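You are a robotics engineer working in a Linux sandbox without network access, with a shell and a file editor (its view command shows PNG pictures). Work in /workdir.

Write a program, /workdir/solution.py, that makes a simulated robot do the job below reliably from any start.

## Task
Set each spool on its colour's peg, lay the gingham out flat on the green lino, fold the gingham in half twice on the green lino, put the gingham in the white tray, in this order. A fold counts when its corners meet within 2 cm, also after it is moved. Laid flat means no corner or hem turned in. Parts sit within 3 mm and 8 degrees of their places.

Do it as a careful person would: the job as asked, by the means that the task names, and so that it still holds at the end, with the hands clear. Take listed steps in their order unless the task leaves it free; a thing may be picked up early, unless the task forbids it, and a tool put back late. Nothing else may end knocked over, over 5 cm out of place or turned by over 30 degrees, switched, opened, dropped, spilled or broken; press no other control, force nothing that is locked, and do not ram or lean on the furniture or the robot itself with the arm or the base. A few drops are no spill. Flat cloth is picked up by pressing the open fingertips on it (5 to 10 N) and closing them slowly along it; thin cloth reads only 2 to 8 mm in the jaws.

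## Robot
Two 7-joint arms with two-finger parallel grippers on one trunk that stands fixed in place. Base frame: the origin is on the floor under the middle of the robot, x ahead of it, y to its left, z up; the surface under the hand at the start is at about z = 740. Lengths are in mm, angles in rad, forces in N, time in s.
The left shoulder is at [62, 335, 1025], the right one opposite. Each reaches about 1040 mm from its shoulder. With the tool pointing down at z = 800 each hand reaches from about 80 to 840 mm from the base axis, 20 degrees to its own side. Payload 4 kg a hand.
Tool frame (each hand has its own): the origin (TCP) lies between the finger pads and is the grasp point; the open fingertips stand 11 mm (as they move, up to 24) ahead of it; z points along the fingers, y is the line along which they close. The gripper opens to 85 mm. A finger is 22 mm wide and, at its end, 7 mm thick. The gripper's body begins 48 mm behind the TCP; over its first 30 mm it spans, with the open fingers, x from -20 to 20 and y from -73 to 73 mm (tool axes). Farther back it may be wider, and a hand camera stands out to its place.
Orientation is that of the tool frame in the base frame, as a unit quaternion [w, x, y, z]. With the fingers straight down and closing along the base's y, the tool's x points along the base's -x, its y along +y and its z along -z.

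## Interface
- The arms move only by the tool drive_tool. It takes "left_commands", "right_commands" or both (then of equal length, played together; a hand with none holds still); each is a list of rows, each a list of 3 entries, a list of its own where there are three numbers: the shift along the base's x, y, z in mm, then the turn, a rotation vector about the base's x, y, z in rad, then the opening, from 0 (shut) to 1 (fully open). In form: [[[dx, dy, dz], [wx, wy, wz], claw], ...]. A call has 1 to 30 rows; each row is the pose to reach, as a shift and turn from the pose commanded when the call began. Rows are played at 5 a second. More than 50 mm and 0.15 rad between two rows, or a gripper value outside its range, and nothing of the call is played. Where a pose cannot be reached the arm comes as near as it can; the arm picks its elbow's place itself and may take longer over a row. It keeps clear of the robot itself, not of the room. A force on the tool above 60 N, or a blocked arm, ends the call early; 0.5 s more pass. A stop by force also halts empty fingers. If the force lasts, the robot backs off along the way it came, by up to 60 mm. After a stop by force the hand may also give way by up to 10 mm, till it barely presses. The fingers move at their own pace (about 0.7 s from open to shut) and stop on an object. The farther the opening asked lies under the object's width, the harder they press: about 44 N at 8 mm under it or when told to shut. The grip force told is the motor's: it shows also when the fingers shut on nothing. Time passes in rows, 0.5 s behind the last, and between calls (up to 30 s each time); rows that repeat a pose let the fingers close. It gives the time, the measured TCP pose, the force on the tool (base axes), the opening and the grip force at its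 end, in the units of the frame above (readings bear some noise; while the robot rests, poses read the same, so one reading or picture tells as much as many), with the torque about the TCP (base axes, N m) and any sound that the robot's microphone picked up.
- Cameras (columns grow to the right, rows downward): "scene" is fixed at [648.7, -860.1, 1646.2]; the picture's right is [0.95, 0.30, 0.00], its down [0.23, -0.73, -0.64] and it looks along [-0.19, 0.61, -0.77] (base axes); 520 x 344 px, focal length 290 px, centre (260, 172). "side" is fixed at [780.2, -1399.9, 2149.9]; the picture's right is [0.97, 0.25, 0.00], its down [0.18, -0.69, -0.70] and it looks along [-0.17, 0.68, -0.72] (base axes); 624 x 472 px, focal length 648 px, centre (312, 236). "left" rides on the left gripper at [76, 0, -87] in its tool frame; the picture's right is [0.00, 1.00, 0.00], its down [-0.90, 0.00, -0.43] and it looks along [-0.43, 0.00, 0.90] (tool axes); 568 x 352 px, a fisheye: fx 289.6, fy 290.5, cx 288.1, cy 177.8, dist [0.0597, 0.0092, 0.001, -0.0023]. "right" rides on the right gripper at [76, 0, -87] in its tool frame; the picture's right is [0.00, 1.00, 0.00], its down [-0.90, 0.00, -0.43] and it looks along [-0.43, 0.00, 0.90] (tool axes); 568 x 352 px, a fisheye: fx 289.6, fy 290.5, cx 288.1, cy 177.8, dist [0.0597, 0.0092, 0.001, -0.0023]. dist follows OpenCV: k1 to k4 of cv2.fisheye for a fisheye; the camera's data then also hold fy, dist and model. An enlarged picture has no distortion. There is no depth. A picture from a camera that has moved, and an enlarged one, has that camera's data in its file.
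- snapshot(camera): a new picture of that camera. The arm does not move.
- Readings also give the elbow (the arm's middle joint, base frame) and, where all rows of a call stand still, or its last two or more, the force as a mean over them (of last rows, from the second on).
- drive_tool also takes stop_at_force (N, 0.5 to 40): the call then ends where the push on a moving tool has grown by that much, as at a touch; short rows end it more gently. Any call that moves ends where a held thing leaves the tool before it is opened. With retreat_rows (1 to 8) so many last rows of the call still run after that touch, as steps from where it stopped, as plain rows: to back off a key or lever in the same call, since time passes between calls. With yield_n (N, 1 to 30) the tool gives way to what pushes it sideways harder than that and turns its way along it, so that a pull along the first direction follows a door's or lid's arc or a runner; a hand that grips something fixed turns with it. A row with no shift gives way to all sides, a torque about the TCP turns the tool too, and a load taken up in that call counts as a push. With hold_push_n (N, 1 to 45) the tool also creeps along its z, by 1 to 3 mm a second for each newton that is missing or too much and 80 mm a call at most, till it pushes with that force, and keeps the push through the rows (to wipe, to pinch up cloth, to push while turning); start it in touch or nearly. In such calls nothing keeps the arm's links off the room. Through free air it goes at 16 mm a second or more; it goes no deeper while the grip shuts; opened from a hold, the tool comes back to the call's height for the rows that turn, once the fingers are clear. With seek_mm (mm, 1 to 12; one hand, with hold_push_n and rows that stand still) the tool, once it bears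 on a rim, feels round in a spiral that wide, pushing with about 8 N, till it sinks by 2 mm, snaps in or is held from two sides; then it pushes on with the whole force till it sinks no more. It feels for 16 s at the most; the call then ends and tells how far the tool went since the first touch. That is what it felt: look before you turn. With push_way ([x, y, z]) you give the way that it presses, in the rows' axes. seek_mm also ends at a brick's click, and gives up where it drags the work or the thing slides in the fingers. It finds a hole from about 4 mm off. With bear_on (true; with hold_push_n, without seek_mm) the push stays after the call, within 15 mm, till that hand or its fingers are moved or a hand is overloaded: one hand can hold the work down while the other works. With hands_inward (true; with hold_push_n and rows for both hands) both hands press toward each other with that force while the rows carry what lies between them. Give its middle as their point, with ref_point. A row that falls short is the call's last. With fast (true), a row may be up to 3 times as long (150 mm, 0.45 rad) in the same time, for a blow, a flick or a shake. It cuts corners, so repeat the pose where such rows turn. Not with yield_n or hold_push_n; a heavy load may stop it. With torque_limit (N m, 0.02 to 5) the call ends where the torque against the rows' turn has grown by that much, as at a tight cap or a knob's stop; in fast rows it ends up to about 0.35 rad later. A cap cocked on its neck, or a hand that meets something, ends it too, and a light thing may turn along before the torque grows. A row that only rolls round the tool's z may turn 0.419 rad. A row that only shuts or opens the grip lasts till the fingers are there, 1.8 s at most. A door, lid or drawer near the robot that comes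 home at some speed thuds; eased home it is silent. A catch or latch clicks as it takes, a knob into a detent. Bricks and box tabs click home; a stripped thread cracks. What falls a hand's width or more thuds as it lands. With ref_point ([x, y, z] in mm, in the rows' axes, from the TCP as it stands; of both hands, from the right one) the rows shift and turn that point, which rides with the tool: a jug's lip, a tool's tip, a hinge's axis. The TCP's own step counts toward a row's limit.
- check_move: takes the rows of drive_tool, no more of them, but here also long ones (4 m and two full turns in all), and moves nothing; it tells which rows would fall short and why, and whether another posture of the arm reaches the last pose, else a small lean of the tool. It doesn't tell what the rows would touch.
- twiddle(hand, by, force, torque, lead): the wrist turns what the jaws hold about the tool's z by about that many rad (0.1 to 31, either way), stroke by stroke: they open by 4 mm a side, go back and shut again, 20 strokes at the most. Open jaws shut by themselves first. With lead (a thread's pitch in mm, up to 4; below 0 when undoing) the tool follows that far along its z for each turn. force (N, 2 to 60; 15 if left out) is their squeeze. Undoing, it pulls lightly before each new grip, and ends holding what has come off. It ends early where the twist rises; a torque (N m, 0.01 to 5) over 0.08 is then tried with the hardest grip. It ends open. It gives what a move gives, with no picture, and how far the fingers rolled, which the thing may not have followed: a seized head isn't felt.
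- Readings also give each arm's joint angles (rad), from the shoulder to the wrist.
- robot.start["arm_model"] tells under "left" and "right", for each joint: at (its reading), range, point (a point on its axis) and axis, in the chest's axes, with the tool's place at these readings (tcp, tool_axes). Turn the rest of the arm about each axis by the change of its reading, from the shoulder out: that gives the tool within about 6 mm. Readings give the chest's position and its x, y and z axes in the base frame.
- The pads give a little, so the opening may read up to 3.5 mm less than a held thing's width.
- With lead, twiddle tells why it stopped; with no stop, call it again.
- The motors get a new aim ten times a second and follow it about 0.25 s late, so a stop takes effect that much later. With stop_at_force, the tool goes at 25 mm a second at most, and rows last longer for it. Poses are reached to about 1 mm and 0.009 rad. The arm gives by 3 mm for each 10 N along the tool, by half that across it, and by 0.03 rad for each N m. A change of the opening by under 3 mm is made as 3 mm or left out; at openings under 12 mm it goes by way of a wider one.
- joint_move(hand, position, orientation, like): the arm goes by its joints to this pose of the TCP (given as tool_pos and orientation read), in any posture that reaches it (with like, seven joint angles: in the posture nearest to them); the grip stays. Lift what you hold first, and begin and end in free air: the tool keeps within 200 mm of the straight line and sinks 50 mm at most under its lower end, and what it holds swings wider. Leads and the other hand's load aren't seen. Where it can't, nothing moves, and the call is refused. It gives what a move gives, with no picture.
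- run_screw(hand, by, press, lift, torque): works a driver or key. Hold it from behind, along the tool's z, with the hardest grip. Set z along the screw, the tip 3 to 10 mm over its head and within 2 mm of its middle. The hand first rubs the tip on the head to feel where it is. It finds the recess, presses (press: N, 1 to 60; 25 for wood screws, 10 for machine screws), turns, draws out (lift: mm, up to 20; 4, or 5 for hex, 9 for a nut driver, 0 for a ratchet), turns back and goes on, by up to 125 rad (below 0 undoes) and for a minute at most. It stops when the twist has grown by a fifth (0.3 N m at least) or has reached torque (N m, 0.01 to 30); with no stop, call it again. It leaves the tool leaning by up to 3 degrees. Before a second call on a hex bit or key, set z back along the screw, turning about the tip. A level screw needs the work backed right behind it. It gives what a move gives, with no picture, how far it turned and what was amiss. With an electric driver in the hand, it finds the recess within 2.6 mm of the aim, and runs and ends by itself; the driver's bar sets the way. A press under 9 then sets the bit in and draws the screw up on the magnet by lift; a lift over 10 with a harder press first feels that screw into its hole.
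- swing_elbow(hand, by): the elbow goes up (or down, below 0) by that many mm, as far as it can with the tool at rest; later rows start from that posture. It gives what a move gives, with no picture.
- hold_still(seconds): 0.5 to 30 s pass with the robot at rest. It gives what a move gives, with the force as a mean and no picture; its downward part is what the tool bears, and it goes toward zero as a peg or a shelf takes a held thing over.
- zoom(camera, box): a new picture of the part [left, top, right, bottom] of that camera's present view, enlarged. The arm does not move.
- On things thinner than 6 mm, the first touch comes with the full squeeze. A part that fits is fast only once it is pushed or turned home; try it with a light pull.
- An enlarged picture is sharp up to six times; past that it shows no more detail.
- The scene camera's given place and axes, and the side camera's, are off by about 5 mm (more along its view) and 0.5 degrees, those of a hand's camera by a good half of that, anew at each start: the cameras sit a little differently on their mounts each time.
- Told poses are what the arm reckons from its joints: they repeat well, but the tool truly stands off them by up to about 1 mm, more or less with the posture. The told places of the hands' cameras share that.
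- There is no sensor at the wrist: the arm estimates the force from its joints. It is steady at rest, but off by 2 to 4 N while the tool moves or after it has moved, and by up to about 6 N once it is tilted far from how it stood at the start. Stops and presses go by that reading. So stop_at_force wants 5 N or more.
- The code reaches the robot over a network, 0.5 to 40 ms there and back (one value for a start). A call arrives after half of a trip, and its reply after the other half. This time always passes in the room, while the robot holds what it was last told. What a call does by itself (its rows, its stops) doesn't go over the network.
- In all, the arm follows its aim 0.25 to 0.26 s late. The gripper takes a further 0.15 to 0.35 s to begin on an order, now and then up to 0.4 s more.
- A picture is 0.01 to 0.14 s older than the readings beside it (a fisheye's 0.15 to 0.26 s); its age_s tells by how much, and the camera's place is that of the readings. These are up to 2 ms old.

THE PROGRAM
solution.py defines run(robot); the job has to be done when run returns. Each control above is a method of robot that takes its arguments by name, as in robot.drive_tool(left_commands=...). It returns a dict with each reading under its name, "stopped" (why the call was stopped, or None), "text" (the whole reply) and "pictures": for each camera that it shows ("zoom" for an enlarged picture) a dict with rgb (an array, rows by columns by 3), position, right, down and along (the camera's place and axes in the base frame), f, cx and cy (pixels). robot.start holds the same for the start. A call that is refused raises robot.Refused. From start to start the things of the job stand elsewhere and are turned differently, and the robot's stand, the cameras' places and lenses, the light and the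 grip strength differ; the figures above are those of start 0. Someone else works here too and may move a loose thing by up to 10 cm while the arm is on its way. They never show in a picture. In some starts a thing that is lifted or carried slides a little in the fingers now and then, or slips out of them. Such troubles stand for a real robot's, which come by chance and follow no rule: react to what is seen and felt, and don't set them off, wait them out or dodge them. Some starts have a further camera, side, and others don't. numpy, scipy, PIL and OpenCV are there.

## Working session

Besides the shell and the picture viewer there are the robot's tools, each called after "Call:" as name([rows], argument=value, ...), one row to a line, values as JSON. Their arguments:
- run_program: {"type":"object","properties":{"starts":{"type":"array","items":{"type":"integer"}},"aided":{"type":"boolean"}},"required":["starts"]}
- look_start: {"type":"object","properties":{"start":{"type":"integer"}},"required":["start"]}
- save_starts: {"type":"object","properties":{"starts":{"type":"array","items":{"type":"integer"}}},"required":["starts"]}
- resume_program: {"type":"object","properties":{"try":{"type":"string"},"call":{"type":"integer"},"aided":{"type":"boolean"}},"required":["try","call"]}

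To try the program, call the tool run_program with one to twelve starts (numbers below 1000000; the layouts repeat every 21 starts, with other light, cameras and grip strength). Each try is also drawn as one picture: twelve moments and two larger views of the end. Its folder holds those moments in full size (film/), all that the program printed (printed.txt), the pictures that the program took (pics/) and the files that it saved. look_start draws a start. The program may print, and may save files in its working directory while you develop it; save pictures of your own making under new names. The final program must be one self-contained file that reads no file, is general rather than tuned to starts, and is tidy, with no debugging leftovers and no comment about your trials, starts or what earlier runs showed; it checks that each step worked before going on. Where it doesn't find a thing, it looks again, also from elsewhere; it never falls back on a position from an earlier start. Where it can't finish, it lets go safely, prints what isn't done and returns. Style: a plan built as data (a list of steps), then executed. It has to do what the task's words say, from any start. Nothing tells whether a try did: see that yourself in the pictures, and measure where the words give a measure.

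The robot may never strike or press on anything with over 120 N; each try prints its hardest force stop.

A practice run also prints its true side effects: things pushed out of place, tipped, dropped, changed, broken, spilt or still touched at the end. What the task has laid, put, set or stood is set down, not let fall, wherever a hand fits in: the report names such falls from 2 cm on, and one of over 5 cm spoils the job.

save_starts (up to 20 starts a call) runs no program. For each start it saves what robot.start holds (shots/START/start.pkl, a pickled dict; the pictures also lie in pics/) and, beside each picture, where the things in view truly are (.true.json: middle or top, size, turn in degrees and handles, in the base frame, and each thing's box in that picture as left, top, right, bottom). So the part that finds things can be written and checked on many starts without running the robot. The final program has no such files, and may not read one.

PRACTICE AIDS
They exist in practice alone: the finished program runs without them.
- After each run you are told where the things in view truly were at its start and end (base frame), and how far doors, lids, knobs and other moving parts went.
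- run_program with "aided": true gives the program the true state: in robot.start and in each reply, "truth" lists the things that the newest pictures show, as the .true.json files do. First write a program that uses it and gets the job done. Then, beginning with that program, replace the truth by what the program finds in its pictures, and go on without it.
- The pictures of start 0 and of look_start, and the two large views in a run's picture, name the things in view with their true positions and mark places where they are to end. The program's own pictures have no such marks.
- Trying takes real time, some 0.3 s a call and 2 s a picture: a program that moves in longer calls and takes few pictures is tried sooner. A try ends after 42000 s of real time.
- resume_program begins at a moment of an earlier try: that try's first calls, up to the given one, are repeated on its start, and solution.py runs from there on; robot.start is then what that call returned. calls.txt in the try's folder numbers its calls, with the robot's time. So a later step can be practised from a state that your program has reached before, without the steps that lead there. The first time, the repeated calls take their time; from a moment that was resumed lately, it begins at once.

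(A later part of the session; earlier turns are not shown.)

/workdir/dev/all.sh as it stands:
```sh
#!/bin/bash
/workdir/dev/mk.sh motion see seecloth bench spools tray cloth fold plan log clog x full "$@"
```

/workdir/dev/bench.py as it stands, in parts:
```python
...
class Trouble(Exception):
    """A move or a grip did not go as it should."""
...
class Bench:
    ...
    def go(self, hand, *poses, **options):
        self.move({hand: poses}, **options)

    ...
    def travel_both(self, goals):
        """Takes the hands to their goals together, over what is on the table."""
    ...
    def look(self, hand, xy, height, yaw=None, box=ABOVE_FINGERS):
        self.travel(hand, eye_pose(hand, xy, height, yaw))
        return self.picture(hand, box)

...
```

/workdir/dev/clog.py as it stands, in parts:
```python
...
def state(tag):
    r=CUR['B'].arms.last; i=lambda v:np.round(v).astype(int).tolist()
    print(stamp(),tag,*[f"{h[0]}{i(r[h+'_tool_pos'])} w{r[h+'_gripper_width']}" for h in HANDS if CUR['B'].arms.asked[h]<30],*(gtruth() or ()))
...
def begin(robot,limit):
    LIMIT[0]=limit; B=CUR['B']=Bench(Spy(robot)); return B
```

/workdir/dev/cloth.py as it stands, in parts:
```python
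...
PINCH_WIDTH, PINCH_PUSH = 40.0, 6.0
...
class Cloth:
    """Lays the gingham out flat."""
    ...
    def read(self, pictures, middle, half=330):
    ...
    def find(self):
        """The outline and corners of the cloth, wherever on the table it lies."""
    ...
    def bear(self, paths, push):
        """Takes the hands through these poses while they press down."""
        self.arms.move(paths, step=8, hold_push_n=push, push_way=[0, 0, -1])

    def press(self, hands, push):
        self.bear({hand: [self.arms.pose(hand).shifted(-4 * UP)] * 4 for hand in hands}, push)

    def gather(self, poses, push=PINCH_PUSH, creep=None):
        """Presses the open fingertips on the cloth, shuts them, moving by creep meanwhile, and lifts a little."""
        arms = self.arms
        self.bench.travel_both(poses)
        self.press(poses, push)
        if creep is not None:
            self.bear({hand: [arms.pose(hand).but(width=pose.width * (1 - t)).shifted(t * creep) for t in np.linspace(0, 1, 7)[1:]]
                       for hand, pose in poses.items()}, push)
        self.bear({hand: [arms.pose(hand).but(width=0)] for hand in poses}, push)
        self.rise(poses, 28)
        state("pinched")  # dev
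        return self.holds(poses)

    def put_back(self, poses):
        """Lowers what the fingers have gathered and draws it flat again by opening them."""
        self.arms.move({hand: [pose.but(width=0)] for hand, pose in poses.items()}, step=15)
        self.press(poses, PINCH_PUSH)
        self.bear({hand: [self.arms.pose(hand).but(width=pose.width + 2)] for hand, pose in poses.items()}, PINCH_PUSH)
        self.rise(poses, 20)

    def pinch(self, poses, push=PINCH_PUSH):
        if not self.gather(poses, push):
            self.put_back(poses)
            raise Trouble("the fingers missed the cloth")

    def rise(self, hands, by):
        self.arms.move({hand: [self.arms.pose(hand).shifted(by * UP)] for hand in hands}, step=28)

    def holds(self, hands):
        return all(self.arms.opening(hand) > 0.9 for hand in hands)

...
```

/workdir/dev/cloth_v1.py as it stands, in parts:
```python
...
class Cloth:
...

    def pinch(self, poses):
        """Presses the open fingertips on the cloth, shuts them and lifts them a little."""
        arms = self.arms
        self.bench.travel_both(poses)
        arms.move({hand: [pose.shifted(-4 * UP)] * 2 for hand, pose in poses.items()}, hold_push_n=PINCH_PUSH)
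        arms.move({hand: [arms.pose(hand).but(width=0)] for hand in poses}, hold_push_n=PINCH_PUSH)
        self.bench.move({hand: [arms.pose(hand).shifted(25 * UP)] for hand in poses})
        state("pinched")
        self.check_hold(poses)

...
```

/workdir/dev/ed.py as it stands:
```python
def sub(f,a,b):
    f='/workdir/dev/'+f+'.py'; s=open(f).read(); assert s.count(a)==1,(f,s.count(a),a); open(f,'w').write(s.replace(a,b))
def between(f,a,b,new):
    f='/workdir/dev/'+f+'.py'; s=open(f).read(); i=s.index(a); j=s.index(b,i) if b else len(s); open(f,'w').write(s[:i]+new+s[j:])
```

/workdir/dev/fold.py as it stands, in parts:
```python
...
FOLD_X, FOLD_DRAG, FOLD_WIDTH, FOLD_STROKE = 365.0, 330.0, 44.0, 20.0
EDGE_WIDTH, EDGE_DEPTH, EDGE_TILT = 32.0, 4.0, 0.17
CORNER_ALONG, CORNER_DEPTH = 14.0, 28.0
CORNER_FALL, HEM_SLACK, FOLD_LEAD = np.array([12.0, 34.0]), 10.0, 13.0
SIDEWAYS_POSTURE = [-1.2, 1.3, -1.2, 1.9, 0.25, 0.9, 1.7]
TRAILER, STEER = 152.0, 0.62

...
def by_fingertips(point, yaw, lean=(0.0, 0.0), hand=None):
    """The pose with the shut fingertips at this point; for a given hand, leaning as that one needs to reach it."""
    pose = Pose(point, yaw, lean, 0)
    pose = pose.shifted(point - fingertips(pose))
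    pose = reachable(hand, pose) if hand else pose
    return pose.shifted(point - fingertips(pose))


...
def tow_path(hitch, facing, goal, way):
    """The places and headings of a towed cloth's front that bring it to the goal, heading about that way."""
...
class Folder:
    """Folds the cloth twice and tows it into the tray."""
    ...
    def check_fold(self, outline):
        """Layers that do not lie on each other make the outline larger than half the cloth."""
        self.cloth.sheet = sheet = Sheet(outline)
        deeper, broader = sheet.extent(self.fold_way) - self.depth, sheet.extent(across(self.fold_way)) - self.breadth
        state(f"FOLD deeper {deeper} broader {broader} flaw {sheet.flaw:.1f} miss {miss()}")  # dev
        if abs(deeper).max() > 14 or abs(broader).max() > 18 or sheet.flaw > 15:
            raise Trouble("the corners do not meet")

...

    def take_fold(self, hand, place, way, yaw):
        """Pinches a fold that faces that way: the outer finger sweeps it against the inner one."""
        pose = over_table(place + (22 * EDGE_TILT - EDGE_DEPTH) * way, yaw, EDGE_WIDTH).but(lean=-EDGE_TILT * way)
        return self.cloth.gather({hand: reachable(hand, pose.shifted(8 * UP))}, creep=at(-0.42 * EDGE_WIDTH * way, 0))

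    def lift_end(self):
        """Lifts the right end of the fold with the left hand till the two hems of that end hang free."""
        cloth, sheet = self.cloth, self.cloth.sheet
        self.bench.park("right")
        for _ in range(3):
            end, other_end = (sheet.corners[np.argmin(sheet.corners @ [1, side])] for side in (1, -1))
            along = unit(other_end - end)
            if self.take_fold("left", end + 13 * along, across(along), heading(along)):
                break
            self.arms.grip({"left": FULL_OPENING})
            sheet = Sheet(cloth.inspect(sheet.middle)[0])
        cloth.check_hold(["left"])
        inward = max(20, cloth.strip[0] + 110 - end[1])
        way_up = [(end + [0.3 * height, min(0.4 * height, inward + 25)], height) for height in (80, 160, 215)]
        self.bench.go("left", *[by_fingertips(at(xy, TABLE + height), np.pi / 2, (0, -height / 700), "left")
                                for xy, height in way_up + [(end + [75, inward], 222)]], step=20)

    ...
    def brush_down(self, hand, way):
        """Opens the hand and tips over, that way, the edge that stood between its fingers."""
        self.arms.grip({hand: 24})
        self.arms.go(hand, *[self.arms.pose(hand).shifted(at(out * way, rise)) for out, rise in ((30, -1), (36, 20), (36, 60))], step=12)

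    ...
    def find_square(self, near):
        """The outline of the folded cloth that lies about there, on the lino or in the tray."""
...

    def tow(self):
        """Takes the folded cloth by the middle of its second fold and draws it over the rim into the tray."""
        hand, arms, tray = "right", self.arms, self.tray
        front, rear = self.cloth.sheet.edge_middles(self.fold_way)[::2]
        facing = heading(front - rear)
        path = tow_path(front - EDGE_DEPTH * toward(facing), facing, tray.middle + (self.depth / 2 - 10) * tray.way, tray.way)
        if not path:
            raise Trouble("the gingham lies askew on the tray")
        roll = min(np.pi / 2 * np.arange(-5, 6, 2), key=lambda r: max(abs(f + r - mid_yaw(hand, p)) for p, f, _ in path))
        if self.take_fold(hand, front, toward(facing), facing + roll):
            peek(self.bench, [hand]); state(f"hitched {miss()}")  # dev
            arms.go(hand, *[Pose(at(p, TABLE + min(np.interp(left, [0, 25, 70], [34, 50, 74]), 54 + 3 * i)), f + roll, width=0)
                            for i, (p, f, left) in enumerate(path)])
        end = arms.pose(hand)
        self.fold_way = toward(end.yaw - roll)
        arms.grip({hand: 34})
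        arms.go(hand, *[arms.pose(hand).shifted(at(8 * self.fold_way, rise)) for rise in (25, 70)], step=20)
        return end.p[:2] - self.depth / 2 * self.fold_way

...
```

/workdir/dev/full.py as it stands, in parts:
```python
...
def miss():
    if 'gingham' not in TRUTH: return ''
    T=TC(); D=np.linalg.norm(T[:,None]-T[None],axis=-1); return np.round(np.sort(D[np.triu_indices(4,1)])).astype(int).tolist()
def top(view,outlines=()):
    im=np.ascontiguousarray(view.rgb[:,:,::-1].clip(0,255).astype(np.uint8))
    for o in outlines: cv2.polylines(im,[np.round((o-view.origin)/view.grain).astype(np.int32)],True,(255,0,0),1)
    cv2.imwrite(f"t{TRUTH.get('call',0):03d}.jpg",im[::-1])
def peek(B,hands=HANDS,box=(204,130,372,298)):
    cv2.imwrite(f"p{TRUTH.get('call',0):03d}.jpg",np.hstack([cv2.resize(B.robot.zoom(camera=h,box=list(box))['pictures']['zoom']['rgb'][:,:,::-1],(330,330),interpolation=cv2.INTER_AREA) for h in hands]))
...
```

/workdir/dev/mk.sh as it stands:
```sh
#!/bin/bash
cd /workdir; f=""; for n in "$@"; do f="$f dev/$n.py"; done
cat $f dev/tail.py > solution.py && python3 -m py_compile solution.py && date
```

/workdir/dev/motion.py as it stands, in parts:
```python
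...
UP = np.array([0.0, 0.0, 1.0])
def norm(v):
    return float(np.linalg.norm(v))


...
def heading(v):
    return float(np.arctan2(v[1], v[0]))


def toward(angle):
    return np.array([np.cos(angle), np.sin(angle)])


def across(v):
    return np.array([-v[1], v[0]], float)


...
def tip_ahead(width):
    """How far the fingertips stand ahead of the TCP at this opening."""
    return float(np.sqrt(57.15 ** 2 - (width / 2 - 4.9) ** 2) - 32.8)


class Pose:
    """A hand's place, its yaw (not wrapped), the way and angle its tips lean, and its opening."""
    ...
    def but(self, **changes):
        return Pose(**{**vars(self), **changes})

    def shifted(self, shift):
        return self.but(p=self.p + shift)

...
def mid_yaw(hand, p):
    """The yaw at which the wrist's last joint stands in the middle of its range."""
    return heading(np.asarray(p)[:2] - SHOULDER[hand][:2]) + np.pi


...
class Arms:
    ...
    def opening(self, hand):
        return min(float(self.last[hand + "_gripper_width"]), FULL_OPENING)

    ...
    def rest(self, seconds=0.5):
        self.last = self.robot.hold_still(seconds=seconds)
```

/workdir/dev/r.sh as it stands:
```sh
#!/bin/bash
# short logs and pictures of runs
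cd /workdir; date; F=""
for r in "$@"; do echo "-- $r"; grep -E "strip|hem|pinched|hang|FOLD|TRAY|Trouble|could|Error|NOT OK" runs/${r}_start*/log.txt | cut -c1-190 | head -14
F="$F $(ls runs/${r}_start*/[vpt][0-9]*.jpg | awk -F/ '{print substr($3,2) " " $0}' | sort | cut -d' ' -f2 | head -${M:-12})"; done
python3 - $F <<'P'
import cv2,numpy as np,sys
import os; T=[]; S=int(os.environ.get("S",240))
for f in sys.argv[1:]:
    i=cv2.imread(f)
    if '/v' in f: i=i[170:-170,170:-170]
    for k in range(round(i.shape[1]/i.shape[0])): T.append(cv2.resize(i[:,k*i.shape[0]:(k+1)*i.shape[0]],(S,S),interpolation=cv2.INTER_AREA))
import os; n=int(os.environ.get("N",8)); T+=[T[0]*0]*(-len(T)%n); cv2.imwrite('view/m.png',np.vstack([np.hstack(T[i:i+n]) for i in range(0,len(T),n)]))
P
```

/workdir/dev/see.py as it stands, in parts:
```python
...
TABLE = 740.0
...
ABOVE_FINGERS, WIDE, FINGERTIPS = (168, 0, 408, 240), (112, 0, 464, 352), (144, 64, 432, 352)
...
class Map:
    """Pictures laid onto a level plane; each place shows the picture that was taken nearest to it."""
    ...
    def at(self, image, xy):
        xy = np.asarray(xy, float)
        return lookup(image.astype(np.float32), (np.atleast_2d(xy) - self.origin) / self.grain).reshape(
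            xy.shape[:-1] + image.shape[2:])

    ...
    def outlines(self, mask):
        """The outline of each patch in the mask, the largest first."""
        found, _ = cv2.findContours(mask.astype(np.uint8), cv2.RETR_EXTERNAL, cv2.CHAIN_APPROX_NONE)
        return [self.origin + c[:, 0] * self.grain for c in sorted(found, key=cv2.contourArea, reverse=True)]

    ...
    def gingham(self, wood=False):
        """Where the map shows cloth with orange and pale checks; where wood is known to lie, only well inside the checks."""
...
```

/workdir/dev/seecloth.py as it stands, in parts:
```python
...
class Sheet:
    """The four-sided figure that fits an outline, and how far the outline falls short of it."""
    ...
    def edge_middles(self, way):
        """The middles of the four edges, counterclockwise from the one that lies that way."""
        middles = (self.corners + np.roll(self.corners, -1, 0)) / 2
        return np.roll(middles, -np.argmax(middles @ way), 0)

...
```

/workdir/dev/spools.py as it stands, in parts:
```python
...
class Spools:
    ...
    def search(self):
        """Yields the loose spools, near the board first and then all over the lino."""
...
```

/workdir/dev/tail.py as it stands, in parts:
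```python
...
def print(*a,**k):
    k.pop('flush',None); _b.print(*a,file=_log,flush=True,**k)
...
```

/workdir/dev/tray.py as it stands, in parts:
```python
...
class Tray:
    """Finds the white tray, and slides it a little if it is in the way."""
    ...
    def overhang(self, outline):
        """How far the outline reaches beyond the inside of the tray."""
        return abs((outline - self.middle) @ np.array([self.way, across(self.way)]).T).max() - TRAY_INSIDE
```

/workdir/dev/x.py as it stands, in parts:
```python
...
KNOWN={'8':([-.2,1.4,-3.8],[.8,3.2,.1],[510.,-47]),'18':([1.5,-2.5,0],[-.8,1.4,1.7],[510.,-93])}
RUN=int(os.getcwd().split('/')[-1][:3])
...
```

View /workdir/view/m.png

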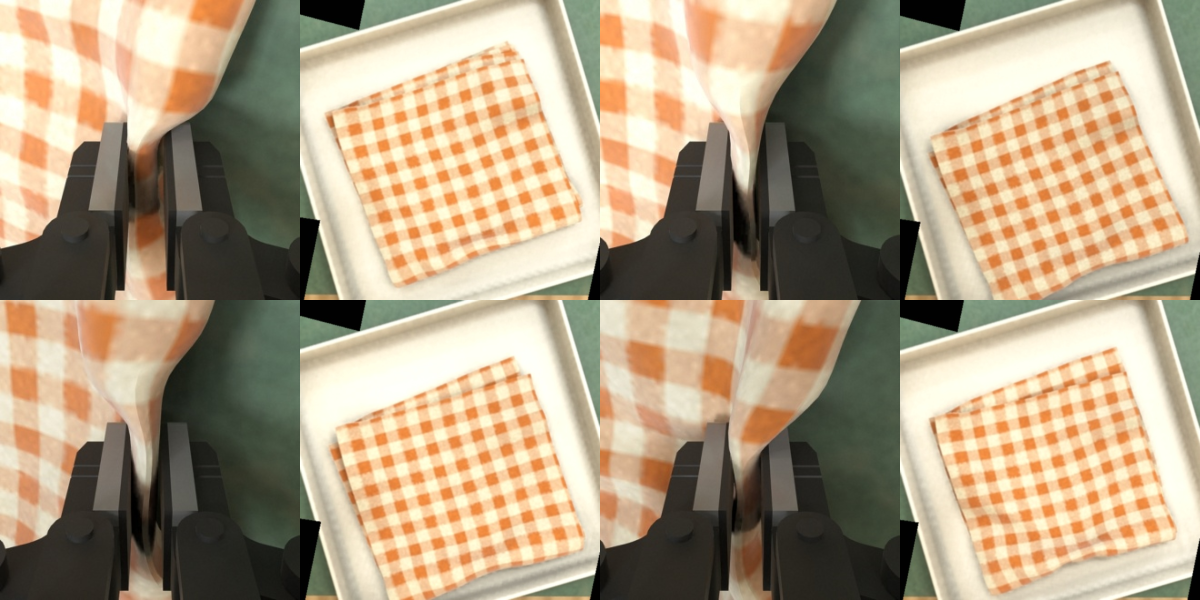

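```bash
cd /workdir; python3 - <<'E'
exec(open('dev/ed.py').read())
between('fold','    def take_fold(self','    def lift_end','''    def take_fold(self, hand, place, way, yaw, depth, tilts, push):
        """Pins the cloth that deep behind a fold which faces that way, and sweeps the fold against the pinning finger."""
        def pose(shut):
            width, tilt = (1 - shut) * (depth + 12), np.interp(shut ** 3, [0, 1], tilts)
            height = 4.5 - width / 2 * np.sin(tilt) + tip_ahead(width) - tip_ahead(0)
            middle = place + (6 - depth / 2 - 0.42 * shut * (depth + 12)) * way
            return by_fingertips(at(middle, TABLE + height), yaw, -tilt * way, hand).but(width=width)

        cloth, arms = self.cloth, self.arms
        self.bench.travel_both({hand: pose(0).shifted(12 * UP)})
        cloth.press([hand], push)
        sunk = (arms.pose(hand).p - pose(0).p) * UP
        cloth.bear({hand: [pose(shut).shifted(sunk) for shut in np.linspace(0, 1, 8)[1:]]}, push)
        cloth.bear({hand: [arms.pose(hand).but(width=0)]}, push)
        cloth.rise([hand], 28)
        state(f"fold taken {depth} {miss()}")  # dev
        return arms.opening(hand)

''')
sub('fold','if self.take_fold("left", end + 13 * along, across(along), heading(along)):','if self.take_fold("left", end + 13 * along, across(along), heading(along), 20, (0.17, 0.17), PINCH_PUSH) > 0.9:')
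sub('fold','EDGE_WIDTH, EDGE_DEPTH, EDGE_TILT = 32.0, 4.0, 0.17\n','')
sub('fold','TRAILER, STEER = 152.0, 0.62','TRAILER, STEER = 135.0, 0.62\nTOW_GRIPS = ((52, 3.6), (59, 3.6), (45, 3.0), (55, 0.9), (48, 0.9))')
between('fold','    def tow(self):',None,'''    def tow(self, depth, least):
        """Takes the second fold that deep and, if that much cloth is in the jaws, draws it over the rim into the tray."""
        hand, arms, tray = "right", self.arms, self.tray
        front, rear = self.cloth.sheet.edge_middles(self.fold_way)[::2]
        facing, lead = heading(front - rear), self.depth / 2 - depth + 10
        path = tow_path(front - (depth - 6) * toward(facing), facing, tray.middle + lead * tray.way, tray.way)
        if not path:
            raise Trouble("the gingham lies askew on the tray")
        roll = min(np.pi / 2 * np.arange(-5, 6, 2), key=lambda r: max(abs(f + r - mid_yaw(hand, p)) for p, f, _ in path))
        if self.take_fold(hand, front, toward(facing), facing + roll, depth, (0.06, 0.3), 12) > least:
            peek(self.bench, [hand])  # dev
            arms.go(hand, *[Pose(at(p, TABLE + min(np.interp(left, [0, 25, 70], [38, 52, 74]), 54 + 3 * i)), f + roll, width=0)
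                            for i, (p, f, left) in enumerate(path)])
        end = arms.pose(hand)
        self.fold_way = toward(end.yaw - roll)
        self.brush_down(hand, self.fold_way)
        return end.p[:2] - lead * self.fold_way

    def put_away(self):
        near = self.cloth.sheet.middle
        for grip in TOW_GRIPS + (None,):
            self.tray.find()
            outline = self.find_square(near)
            self.check_fold(outline)
            state(f"TRAY over {self.tray.overhang(outline):.0f}")  # dev
            if self.tray.overhang(outline) < 0:
                return
            near = grip and self.tow(*grip)
        raise Trouble("the gingham is not inside the tray")
''')
between('cloth','    def gather(self','    def put_back','''    def gather(self, poses):
        """Presses the open fingertips on the cloth, shuts them and lifts a little."""
        self.bench.travel_both(poses)
        self.press(poses, PINCH_PUSH)
        self.bear({hand: [self.arms.pose(hand).but(width=0)] for hand in poses}, PINCH_PUSH)
        self.rise(poses, 28)
        state("pinched")  # dev
        return self.holds(poses)

''')
sub('cloth','''    def pinch(self, poses, push=PINCH_PUSH):
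        if not self.gather(poses, push):''','''    def pinch(self, poses):
        if not self.gather(poses):''')
E
grep -n "pinch(\|gather(" dev/cloth.py dev/fold.py dev/tray.py dev/spools.py; sed -n 1,2p dev/e80.py > dev/e85.py; cat >> dev/e85.py <<'E'
def run(robot):
    B=begin(robot,3000); l,r,p=KNOWN['8']; B.offsets={'left':np.array(l),'right':np.array(r)}
    B.arms.rest(); T=Tray(B); C=Cloth(B,None,T); F=Folder(C,T); A=B.arms
    C.place,C.strip,C.near_end,C.far_end=np.array([510.,-47]),(-269.,173.),308.,780.; T.middle,T.way=np.array([478.,-430]),toward(np.radians(-73.5))
    v=Map([B.look('right',np.array([430.,-10]),400,box=WIDE)],TABLE+6,(430,-10),160)
    C.sheet=Sheet(v.outlines(v.gingham(v.xy[...,0]<308))[0]); state(f'{miss()}')
    F.fold_way,F.depth,F.breadth=toward(-np.pi/2),178.,186.
    near=F.tow(VAR[RUN],3.6); state(f'END {miss()} {near}')
    top(Map([B.look('right',near,330,box=WIDE)],TABLE+8,near,140,.5))
VAR={222:59,223:59,224:52,225:52}
E
dev/all.sh e85; cat dev/tray.py
```

```text
dev/cloth.py:98:    def can_pinch(self, hand, pose):
dev/cloth.py:109:    def gather(self, poses):
dev/cloth.py:125:    def pinch(self, poses):
dev/cloth.py:126:        if not self.gather(poses):
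dev/cloth.py:153:        self.pinch(poses)
dev/cloth.py:198:        hand, pose = next((option for option in options if self.can_pinch(*option)), (None, None))
dev/cloth.py:207:            self.pinch({hand: pose})
dev/cloth.py:293:                if self.can_pinch(free, pose) and arms_apart({free: pose, holder: held}) > 165:
dev/cloth.py:327:                    and all(self.can_pinch(hand, hem_pose(hand, hem, True)) for hand, hem in hems.items()):
dev/cloth.py:346:                       if self.can_pinch(hand, hem_pose(hand, hem))]
dev/fold.py:82:        cloth.pinch({hand: pose(hand) for hand in HANDS})
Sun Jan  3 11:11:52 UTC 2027


# ---------------------------------------------------------------- the tray

TRAY_HALF, TRAY_INSIDE, TRAY_RIM, TRAY_PLAY = 130.0, 126.0, TABLE + 30, 42.0


def whiteness(view):
    return view.seen & (view.saturation < 0.25) & (view.rgb[..., 2] > 1.15 * view.ground[..., 2])


def fit_tray(view, near):
    """The middle of the white square that lies about there and the way its sides run, most nearly along -y; or None."""
    white, side = blur(whiteness(view), 1.5), np.linspace(-100, 100, 9)
    best = np.array([near[0], near[1], -np.pi / 2])
    for span, swing, gap in ((104, np.pi / 4, 11), (10, 0.1, 3), (2, 0.02, 1.5)):
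        trials = best + lattice(*[np.linspace(-limit, limit, 27) for limit in (span, span, swing)])
        cos, sin = np.cos(trials[:, 2:]), np.sin(trials[:, 2:])

        def share(half):
            u, v = np.vstack([lattice(side, [-half, half]), lattice([-half, half], side)]).T
            return view.at(white, trials[:, None, :2] + np.stack([cos * u - sin * v, sin * u + cos * v], -1)).mean(1)

        contrast = share(TRAY_HALF - gap) - share(TRAY_HALF + gap)
        if gap > 10 and contrast.max() < 0.45:
            return None
        best = trials[contrast.argmax()]
    return best[:2], toward(wrap(best[2] + np.pi / 2, np.pi / 2) - np.pi / 2)


class Tray:
    """Finds the white tray, and slides it a little if it is in the way."""

    def __init__(self, bench):
        self.bench, self.arms = bench, bench.arms
        self.middle, self.way, self.picture, self.slid = None, None, None, False

    def find(self):
        """Looks at the tray from straight above."""
        bench = self.bench
        table = bench.table
        depth = table.distance(~whiteness(table)) * bench.lino
        brightest = table.xy[np.unravel_index(depth.argmax(), depth.shape)]
        bench.park("left")
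        for place in [self.middle] * (self.middle is not None) + [brightest] + list(lattice((420, 620), (-450, -250, -50))):
            for _ in range(3):
                self.picture = bench.look("right", place, 430, box=WIDE)
                found = fit_tray(Map([self.picture], TRAY_RIM, place, 290), place)
                if not found:
                    break
                if norm(found[0] - place) < 45:
                    self.middle, self.way = found
                    return
                place = found[0]
        raise Trouble("the tray is not in sight")

    def slide(self, by):
        """Pushes the tray that far along its sides, with both open fingers on its wall."""
        hand, wall = "right", self.middle - (TRAY_HALF + 11) * self.way
        pose = Pose(at(wall, TABLE + 12 + tip_ahead(FULL_OPENING)), easy_yaw(hand, wall, heading(self.way)))
        self.bench.travel(hand, pose.shifted(at(-16 * self.way, 0)))
        self.slid = True
        self.arms.go(hand, pose.shifted(at(by * self.way, 0)), stop_at_force=20)
        self.bench.go(hand, *[self.arms.pose(hand).shifted(at(-10 * self.way, rise)) for rise in (0, 60)])

    def overhang(self, outline):
        """How far the outline reaches beyond the inside of the tray."""
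        return abs((outline - self.middle) @ np.array([self.way, across(self.way)]).T).max() - TRAY_INSIDE
```

Call:
resume_program(try="214_start8", call=198, aided=true)

```text
start 8: the program ran to its end; ended at 423 s after 17 calls; force stops 0; side effects: none; picture: runs/222_start8/film.png
truly, at the start (base frame, mm): red linen spool middle [493.0, 207.0, 769.0], turned -90.0 degrees; green linen spool middle [641.0, 231.0, 769.0], turned -14.0 degrees; blue linen spool middle [373.0, 207.0, 769.0], turned -90.0 degrees; yellow linen spool middle [433.0, 207.0, 769.0], turned -90.0 degrees; black linen spool middle [553.0, 207.0, 769.0], turned -90.0 degrees; gingham middle [778.0, 235.0, 759.0], its own corners [[781.0, 200.0, 742.0], [794.0, 108.0, 756.0], [798.0, 100.0, 763.0], [672.0, 289.0, 741.0]], 27% lying open; green lino top [590.0, -85.0, 740.0], turned -90.0 degrees; fabric tray top [476.0, -430.0, 744.0], turned -73.0 degrees; thread stand middle [493.0, 295.0, 772.0], turned -90.0 degrees; thread board middle [493.0, 255.0, 744.0], turned -90.0 degrees; white tray middle [476.0, -430.0, 755.0], turned -73.0 degrees; yellow painting t-shirt middle [766.0, -410.0, 775.0], its own corners (two of the hem, then the upper outer ends) [[847.0, -415.0, 742.0], [771.0, -433.0, 741.0], [750.0, -312.0, 741.0], [827.0, -483.0, 743.0]], the middle of its top edge [674.0, -357.0, 742.0], 17% lying open
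truly, at the end (base frame, mm): red linen spool middle [493.0, 207.0, 769.0], turned -90.0 degrees; green linen spool middle [672.0, 236.0, 754.0], turned -90.0 degrees; blue linen spool middle [373.0, 207.0, 769.0], turned -90.0 degrees; yellow linen spool middle [433.0, 207.0, 769.0], turned -90.0 degrees; black linen spool middle [553.0, 207.0, 769.0], turned -90.0 degrees; gingham middle [472.0, -431.0, 750.0], its own corners [[517.0, -321.0, 745.0], [527.0, -325.0, 750.0], [523.0, -320.0, 746.0], [522.0, -324.0, 746.0]], 24% lying open; green lino top [590.0, -85.0, 740.0], turned -90.0 degrees; fabric tray top [476.0, -430.0, 744.0], turned -73.0 degrees; white tray middle [476.0, -430.0, 755.0], turned -73.0 degrees; wing nut middle [627.0, -620.0, 751.0], turned -10.0 degrees; black collar middle [595.0, -665.0, 746.0], turned -90.0 degrees; thread stand middle [493.0, 295.0, 772.0], turned -90.0 degrees; yellow painting t-shirt middle [766.0, -410.0, 775.0], its own corners (two of the hem, then the upper outer ends) [[847.0, -415.0, 742.0], [771.0, -433.0, 741.0], [750.0, -312.0, 741.0], [827.0, -483.0, 743.0]], the middle of its top edge [674.0, -357.0, 742.0], 17% lying open; wing nut middle [692.0, -620.0, 751.0], turned 7.0 degrees; black collar middle [660.0, -665.0, 746.0], turned -90.0 degrees; thread board middle [493.0, 255.0, 744.0], turned -90.0 degrees
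```

Call:
resume_program(try="209_start8", call=202, aided=true)

```text
start 8: the program ran to its end; ended at 424 s after 17 calls; force stops 0; side effects: none; picture: runs/223_start8/film.png
truly, at the start (base frame, mm): red linen spool middle [493.0, 207.0, 769.0], turned -90.0 degrees; green linen spool middle [641.0, 231.0, 769.0], turned -14.0 degrees; blue linen spool middle [373.0, 207.0, 769.0], turned -90.0 degrees; yellow linen spool middle [433.0, 207.0, 769.0], turned -90.0 degrees; black linen spool middle [553.0, 207.0, 769.0], turned -90.0 degrees; gingham middle [778.0, 235.0, 759.0], its own corners [[781.0, 200.0, 742.0], [794.0, 108.0, 756.0], [798.0, 100.0, 763.0], [672.0, 289.0, 741.0]], 27% lying open; green lino top [590.0, -85.0, 740.0], turned -90.0 degrees; fabric tray top [476.0, -430.0, 744.0], turned -73.0 degrees; thread stand middle [493.0, 295.0, 772.0], turned -90.0 degrees; thread board middle [493.0, 255.0, 744.0], turned -90.0 degrees; white tray middle [476.0, -430.0, 755.0], turned -73.0 degrees; yellow painting t-shirt middle [766.0, -410.0, 775.0], its own corners (two of the hem, then the upper outer ends) [[847.0, -415.0, 742.0], [771.0, -433.0, 741.0], [750.0, -312.0, 741.0], [827.0, -483.0, 743.0]], the middle of its top edge [674.0, -357.0, 742.0], 17% lying open
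truly, at the end (base frame, mm): red linen spool middle [493.0, 207.0, 769.0], turned -90.0 degrees; green linen spool middle [672.0, 236.0, 754.0], turned -90.0 degrees; blue linen spool middle [373.0, 207.0, 769.0], turned -90.0 degrees; yellow linen spool middle [433.0, 207.0, 769.0], turned -90.0 degrees; black linen spool middle [553.0, 207.0, 769.0], turned -90.0 degrees; gingham middle [480.0, -441.0, 750.0], its own corners [[531.0, -330.0, 745.0], [554.0, -348.0, 750.0], [539.0, -326.0, 747.0], [541.0, -341.0, 747.0]], 25% lying open; green lino top [590.0, -85.0, 740.0], turned -90.0 degrees; fabric tray top [476.0, -430.0, 744.0], turned -73.0 degrees; white tray middle [476.0, -430.0, 755.0], turned -73.0 degrees; wing nut middle [627.0, -620.0, 751.0], turned -10.0 degrees; black collar middle [595.0, -665.0, 746.0], turned -90.0 degrees; thread stand middle [493.0, 295.0, 772.0], turned -90.0 degrees; yellow painting t-shirt middle [766.0, -410.0, 775.0], its own corners (two of the hem, then the upper outer ends) [[847.0, -415.0, 742.0], [771.0, -433.0, 741.0], [750.0, -312.0, 741.0], [827.0, -483.0, 743.0]], the middle of its top edge [674.0, -357.0, 742.0], 17% lying open; wing nut middle [692.0, -620.0, 751.0], turned 7.0 degrees; black collar middle [660.0, -665.0, 746.0], turned -90.0 degrees; thread board middle [493.0, 255.0, 744.0], turned -90.0 degrees
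```

Call:
resume_program(try="209_start8", call=202, aided=true)

```text
start 8: the program ran to its end; ended at 423 s after 17 calls; force stops 0; side effects: none; picture: runs/224_start8/film.png
truly, at the start (base frame, mm): red linen spool middle [493.0, 207.0, 769.0], turned -90.0 degrees; green linen spool middle [641.0, 231.0, 769.0], turned -14.0 degrees; blue linen spool middle [373.0, 207.0, 769.0], turned -90.0 degrees; yellow linen spool middle [433.0, 207.0, 769.0], turned -90.0 degrees; black linen spool middle [553.0, 207.0, 769.0], turned -90.0 degrees; gingham middle [778.0, 235.0, 759.0], its own corners [[781.0, 200.0, 742.0], [794.0, 108.0, 756.0], [798.0, 100.0, 763.0], [672.0, 289.0, 741.0]], 27% lying open; green lino top [590.0, -85.0, 740.0], turned -90.0 degrees; fabric tray top [476.0, -430.0, 744.0], turned -73.0 degrees; thread stand middle [493.0, 295.0, 772.0], turned -90.0 degrees; thread board middle [493.0, 255.0, 744.0], turned -90.0 degrees; white tray middle [476.0, -430.0, 755.0], turned -73.0 degrees; yellow painting t-shirt middle [766.0, -410.0, 775.0], its own corners (two of the hem, then the upper outer ends) [[847.0, -415.0, 742.0], [771.0, -433.0, 741.0], [750.0, -312.0, 741.0], [827.0, -483.0, 743.0]], the middle of its top edge [674.0, -357.0, 742.0], 17% lying open
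truly, at the end (base frame, mm): red linen spool middle [493.0, 207.0, 769.0], turned -90.0 degrees; green linen spool middle [672.0, 236.0, 754.0], turned -90.0 degrees; blue linen spool middle [373.0, 207.0, 769.0], turned -90.0 degrees; yellow linen spool middle [433.0, 207.0, 769.0], turned -90.0 degrees; black linen spool middle [553.0, 207.0, 769.0], turned -90.0 degrees; gingham middle [472.0, -428.0, 749.0], its own corners [[522.0, -322.0, 745.0], [536.0, -324.0, 752.0], [522.0, -306.0, 747.0], [527.0, -325.0, 746.0]], 26% lying open; green lino top [590.0, -85.0, 740.0], turned -90.0 degrees; fabric tray top [476.0, -430.0, 744.0], turned -73.0 degrees; white tray middle [476.0, -430.0, 755.0], turned -73.0 degrees; wing nut middle [627.0, -620.0, 751.0], turned -10.0 degrees; black collar middle [595.0, -665.0, 746.0], turned -90.0 degrees; thread stand middle [493.0, 295.0, 772.0], turned -90.0 degrees; yellow painting t-shirt middle [766.0, -410.0, 775.0], its own corners (two of the hem, then the upper outer ends) [[847.0, -415.0, 742.0], [771.0, -433.0, 741.0], [750.0, -312.0, 741.0], [827.0, -483.0, 743.0]], the middle of its top edge [674.0, -357.0, 742.0], 17% lying open; wing nut middle [692.0, -620.0, 751.0], turned 7.0 degrees; black collar middle [660.0, -665.0, 746.0], turned -90.0 degrees; thread board middle [493.0, 255.0, 744.0], turned -90.0 degrees
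```

Call:
resume_program(try="210_start8", call=203, aided=true)

```text
start 8: the program ran to its end; ended at 425 s after 17 calls; force stops 0; side effects: none; picture: runs/225_start8/film.png
truly, at the start (base frame, mm): red linen spool middle [493.0, 207.0, 769.0], turned -90.0 degrees; green linen spool middle [641.0, 231.0, 769.0], turned -14.0 degrees; blue linen spool middle [373.0, 207.0, 769.0], turned -90.0 degrees; yellow linen spool middle [433.0, 207.0, 769.0], turned -90.0 degrees; black linen spool middle [553.0, 207.0, 769.0], turned -90.0 degrees; gingham middle [778.0, 235.0, 759.0], its own corners [[781.0, 200.0, 742.0], [794.0, 108.0, 756.0], [798.0, 100.0, 763.0], [672.0, 289.0, 741.0]], 27% lying open; green lino top [590.0, -85.0, 740.0], turned -90.0 degrees; fabric tray top [476.0, -430.0, 744.0], turned -73.0 degrees; thread stand middle [493.0, 295.0, 772.0], turned -90.0 degrees; thread board middle [493.0, 255.0, 744.0], turned -90.0 degrees; white tray middle [476.0, -430.0, 755.0], turned -73.0 degrees; yellow painting t-shirt middle [766.0, -410.0, 775.0], its own corners (two of the hem, then the upper outer ends) [[847.0, -415.0, 742.0], [771.0, -433.0, 741.0], [750.0, -312.0, 741.0], [827.0, -483.0, 743.0]], the middle of its top edge [674.0, -357.0, 742.0], 17% lying open
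truly, at the end (base frame, mm): red linen spool middle [493.0, 207.0, 769.0], turned -90.0 degrees; green linen spool middle [672.0, 236.0, 754.0], turned -90.0 degrees; blue linen spool middle [373.0, 207.0, 769.0], turned -90.0 degrees; yellow linen spool middle [433.0, 207.0, 769.0], turned -90.0 degrees; black linen spool middle [553.0, 207.0, 769.0], turned -90.0 degrees; gingham middle [472.0, -430.0, 749.0], its own corners [[521.0, -322.0, 745.0], [533.0, -325.0, 753.0], [521.0, -308.0, 746.0], [527.0, -326.0, 747.0]], 26% lying open; green lino top [590.0, -85.0, 740.0], turned -90.0 degrees; fabric tray top [476.0, -430.0, 744.0], turned -73.0 degrees; white tray middle [476.0, -430.0, 755.0], turned -73.0 degrees; wing nut middle [627.0, -620.0, 751.0], turned -10.0 degrees; black collar middle [595.0, -665.0, 746.0], turned -90.0 degrees; thread stand middle [493.0, 295.0, 772.0], turned -90.0 degrees; yellow painting t-shirt middle [766.0, -410.0, 775.0], its own corners (two of the hem, then the upper outer ends) [[847.0, -415.0, 742.0], [771.0, -433.0, 741.0], [750.0, -312.0, 741.0], [827.0, -483.0, 743.0]], the middle of its top edge [674.0, -357.0, 742.0], 17% lying open; wing nut middle [692.0, -620.0, 751.0], turned 7.0 degrees; black collar middle [660.0, -665.0, 746.0], turned -90.0 degrees; thread board middle [493.0, 255.0, 744.0], turned -90.0 degrees
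```

```bash
cd /workdir; for r in 222 223 224 225; do cut -c1-220 runs/${r}_start8/log.txt | tail -n 6 | grep -v "NOT OK" | sed 's/l\[400, 480, 10..\] w2[0-9.]*//'; done; S=300 N=4 M=8 dev/r.sh 222 223 224 225 >/dev/null
```

```text
[4 t400] [6, 7, 7, 8, 9, 10]  [[508, 76, 741], [517, 76, 745], [512, 80, 741], [513, 71, 742]] 0.25
[9 t409] fold taken 59 [5, 5, 5, 6, 7, 9]  r[444, -58, 788] w5.2 [[504, 82, 741], [511, 79, 745], [509, 83, 742], [509, 77, 741]] 0.2
[14 t420] END [4, 6, 6, 6, 8, 12] [ 478.5 -430.6]  r[500, -503, 838] w24.4 [[517, -321, 745], [527, -325, 750], [523, -320, 746], [522, -324, 746]] 0.24
[4 t400] [8, 12, 15, 17, 20, 23]  [[513, 71, 741], [526, 73, 748], [515, 88, 741], [518, 65, 743]] 0.26
[9 t409] fold taken 59 [9, 10, 14, 18, 21, 26]  r[443, -62, 788] w6.4 [[513, 73, 741], [527, 64, 748], [516, 87, 741], [518, 66, 743]] 0.23
[14 t420] END [9, 15, 15, 15, 27, 30] [ 478.1 -431.3]  r[501, -504, 838] w24.4 [[531, -330, 745], [554, -348, 750], [539, -326, 747], [541, -341, 747]] 0.25
[4 t400] [8, 12, 15, 17, 20, 23]  [[513, 71, 741], [526, 73, 748], [515, 88, 741], [518, 65, 743]] 0.26
[9 t408] fold taken 52 [9, 11, 15, 16, 20, 22]  r[445, -69, 788] w6.0 [[511, 75, 741], [523, 75, 750], [514, 91, 741], [517, 69, 743]] 0.23
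[14 t420] END [6, 11, 16, 16, 20, 23] [ 477.4 -429.2]  r[503, -508, 839] w24.0 [[522, -322, 745], [536, -324, 752], [522, -306, 747], [527, -325, 746]] 0.26
[4 t401] [8, 9, 9, 12, 12, 15]  [[514, 77, 741], [525, 76, 746], [519, 85, 741], [519, 71, 745]] 0.26
[9 t409] fold taken 52 [7, 9, 9, 12, 12, 14]  r[444, -60, 786] w6.0 [[513, 81, 741], [524, 79, 746], [518, 88, 741], [518, 75, 745]] 0.23
[14 t421] END [7, 9, 14, 15, 19, 22] [ 478.3 -430.4]  r[503, -509, 839] w24.0 [[521, -322, 745], [533, -325, 753], [521, -308, 746], [527, -326, 747]] 0.26
```

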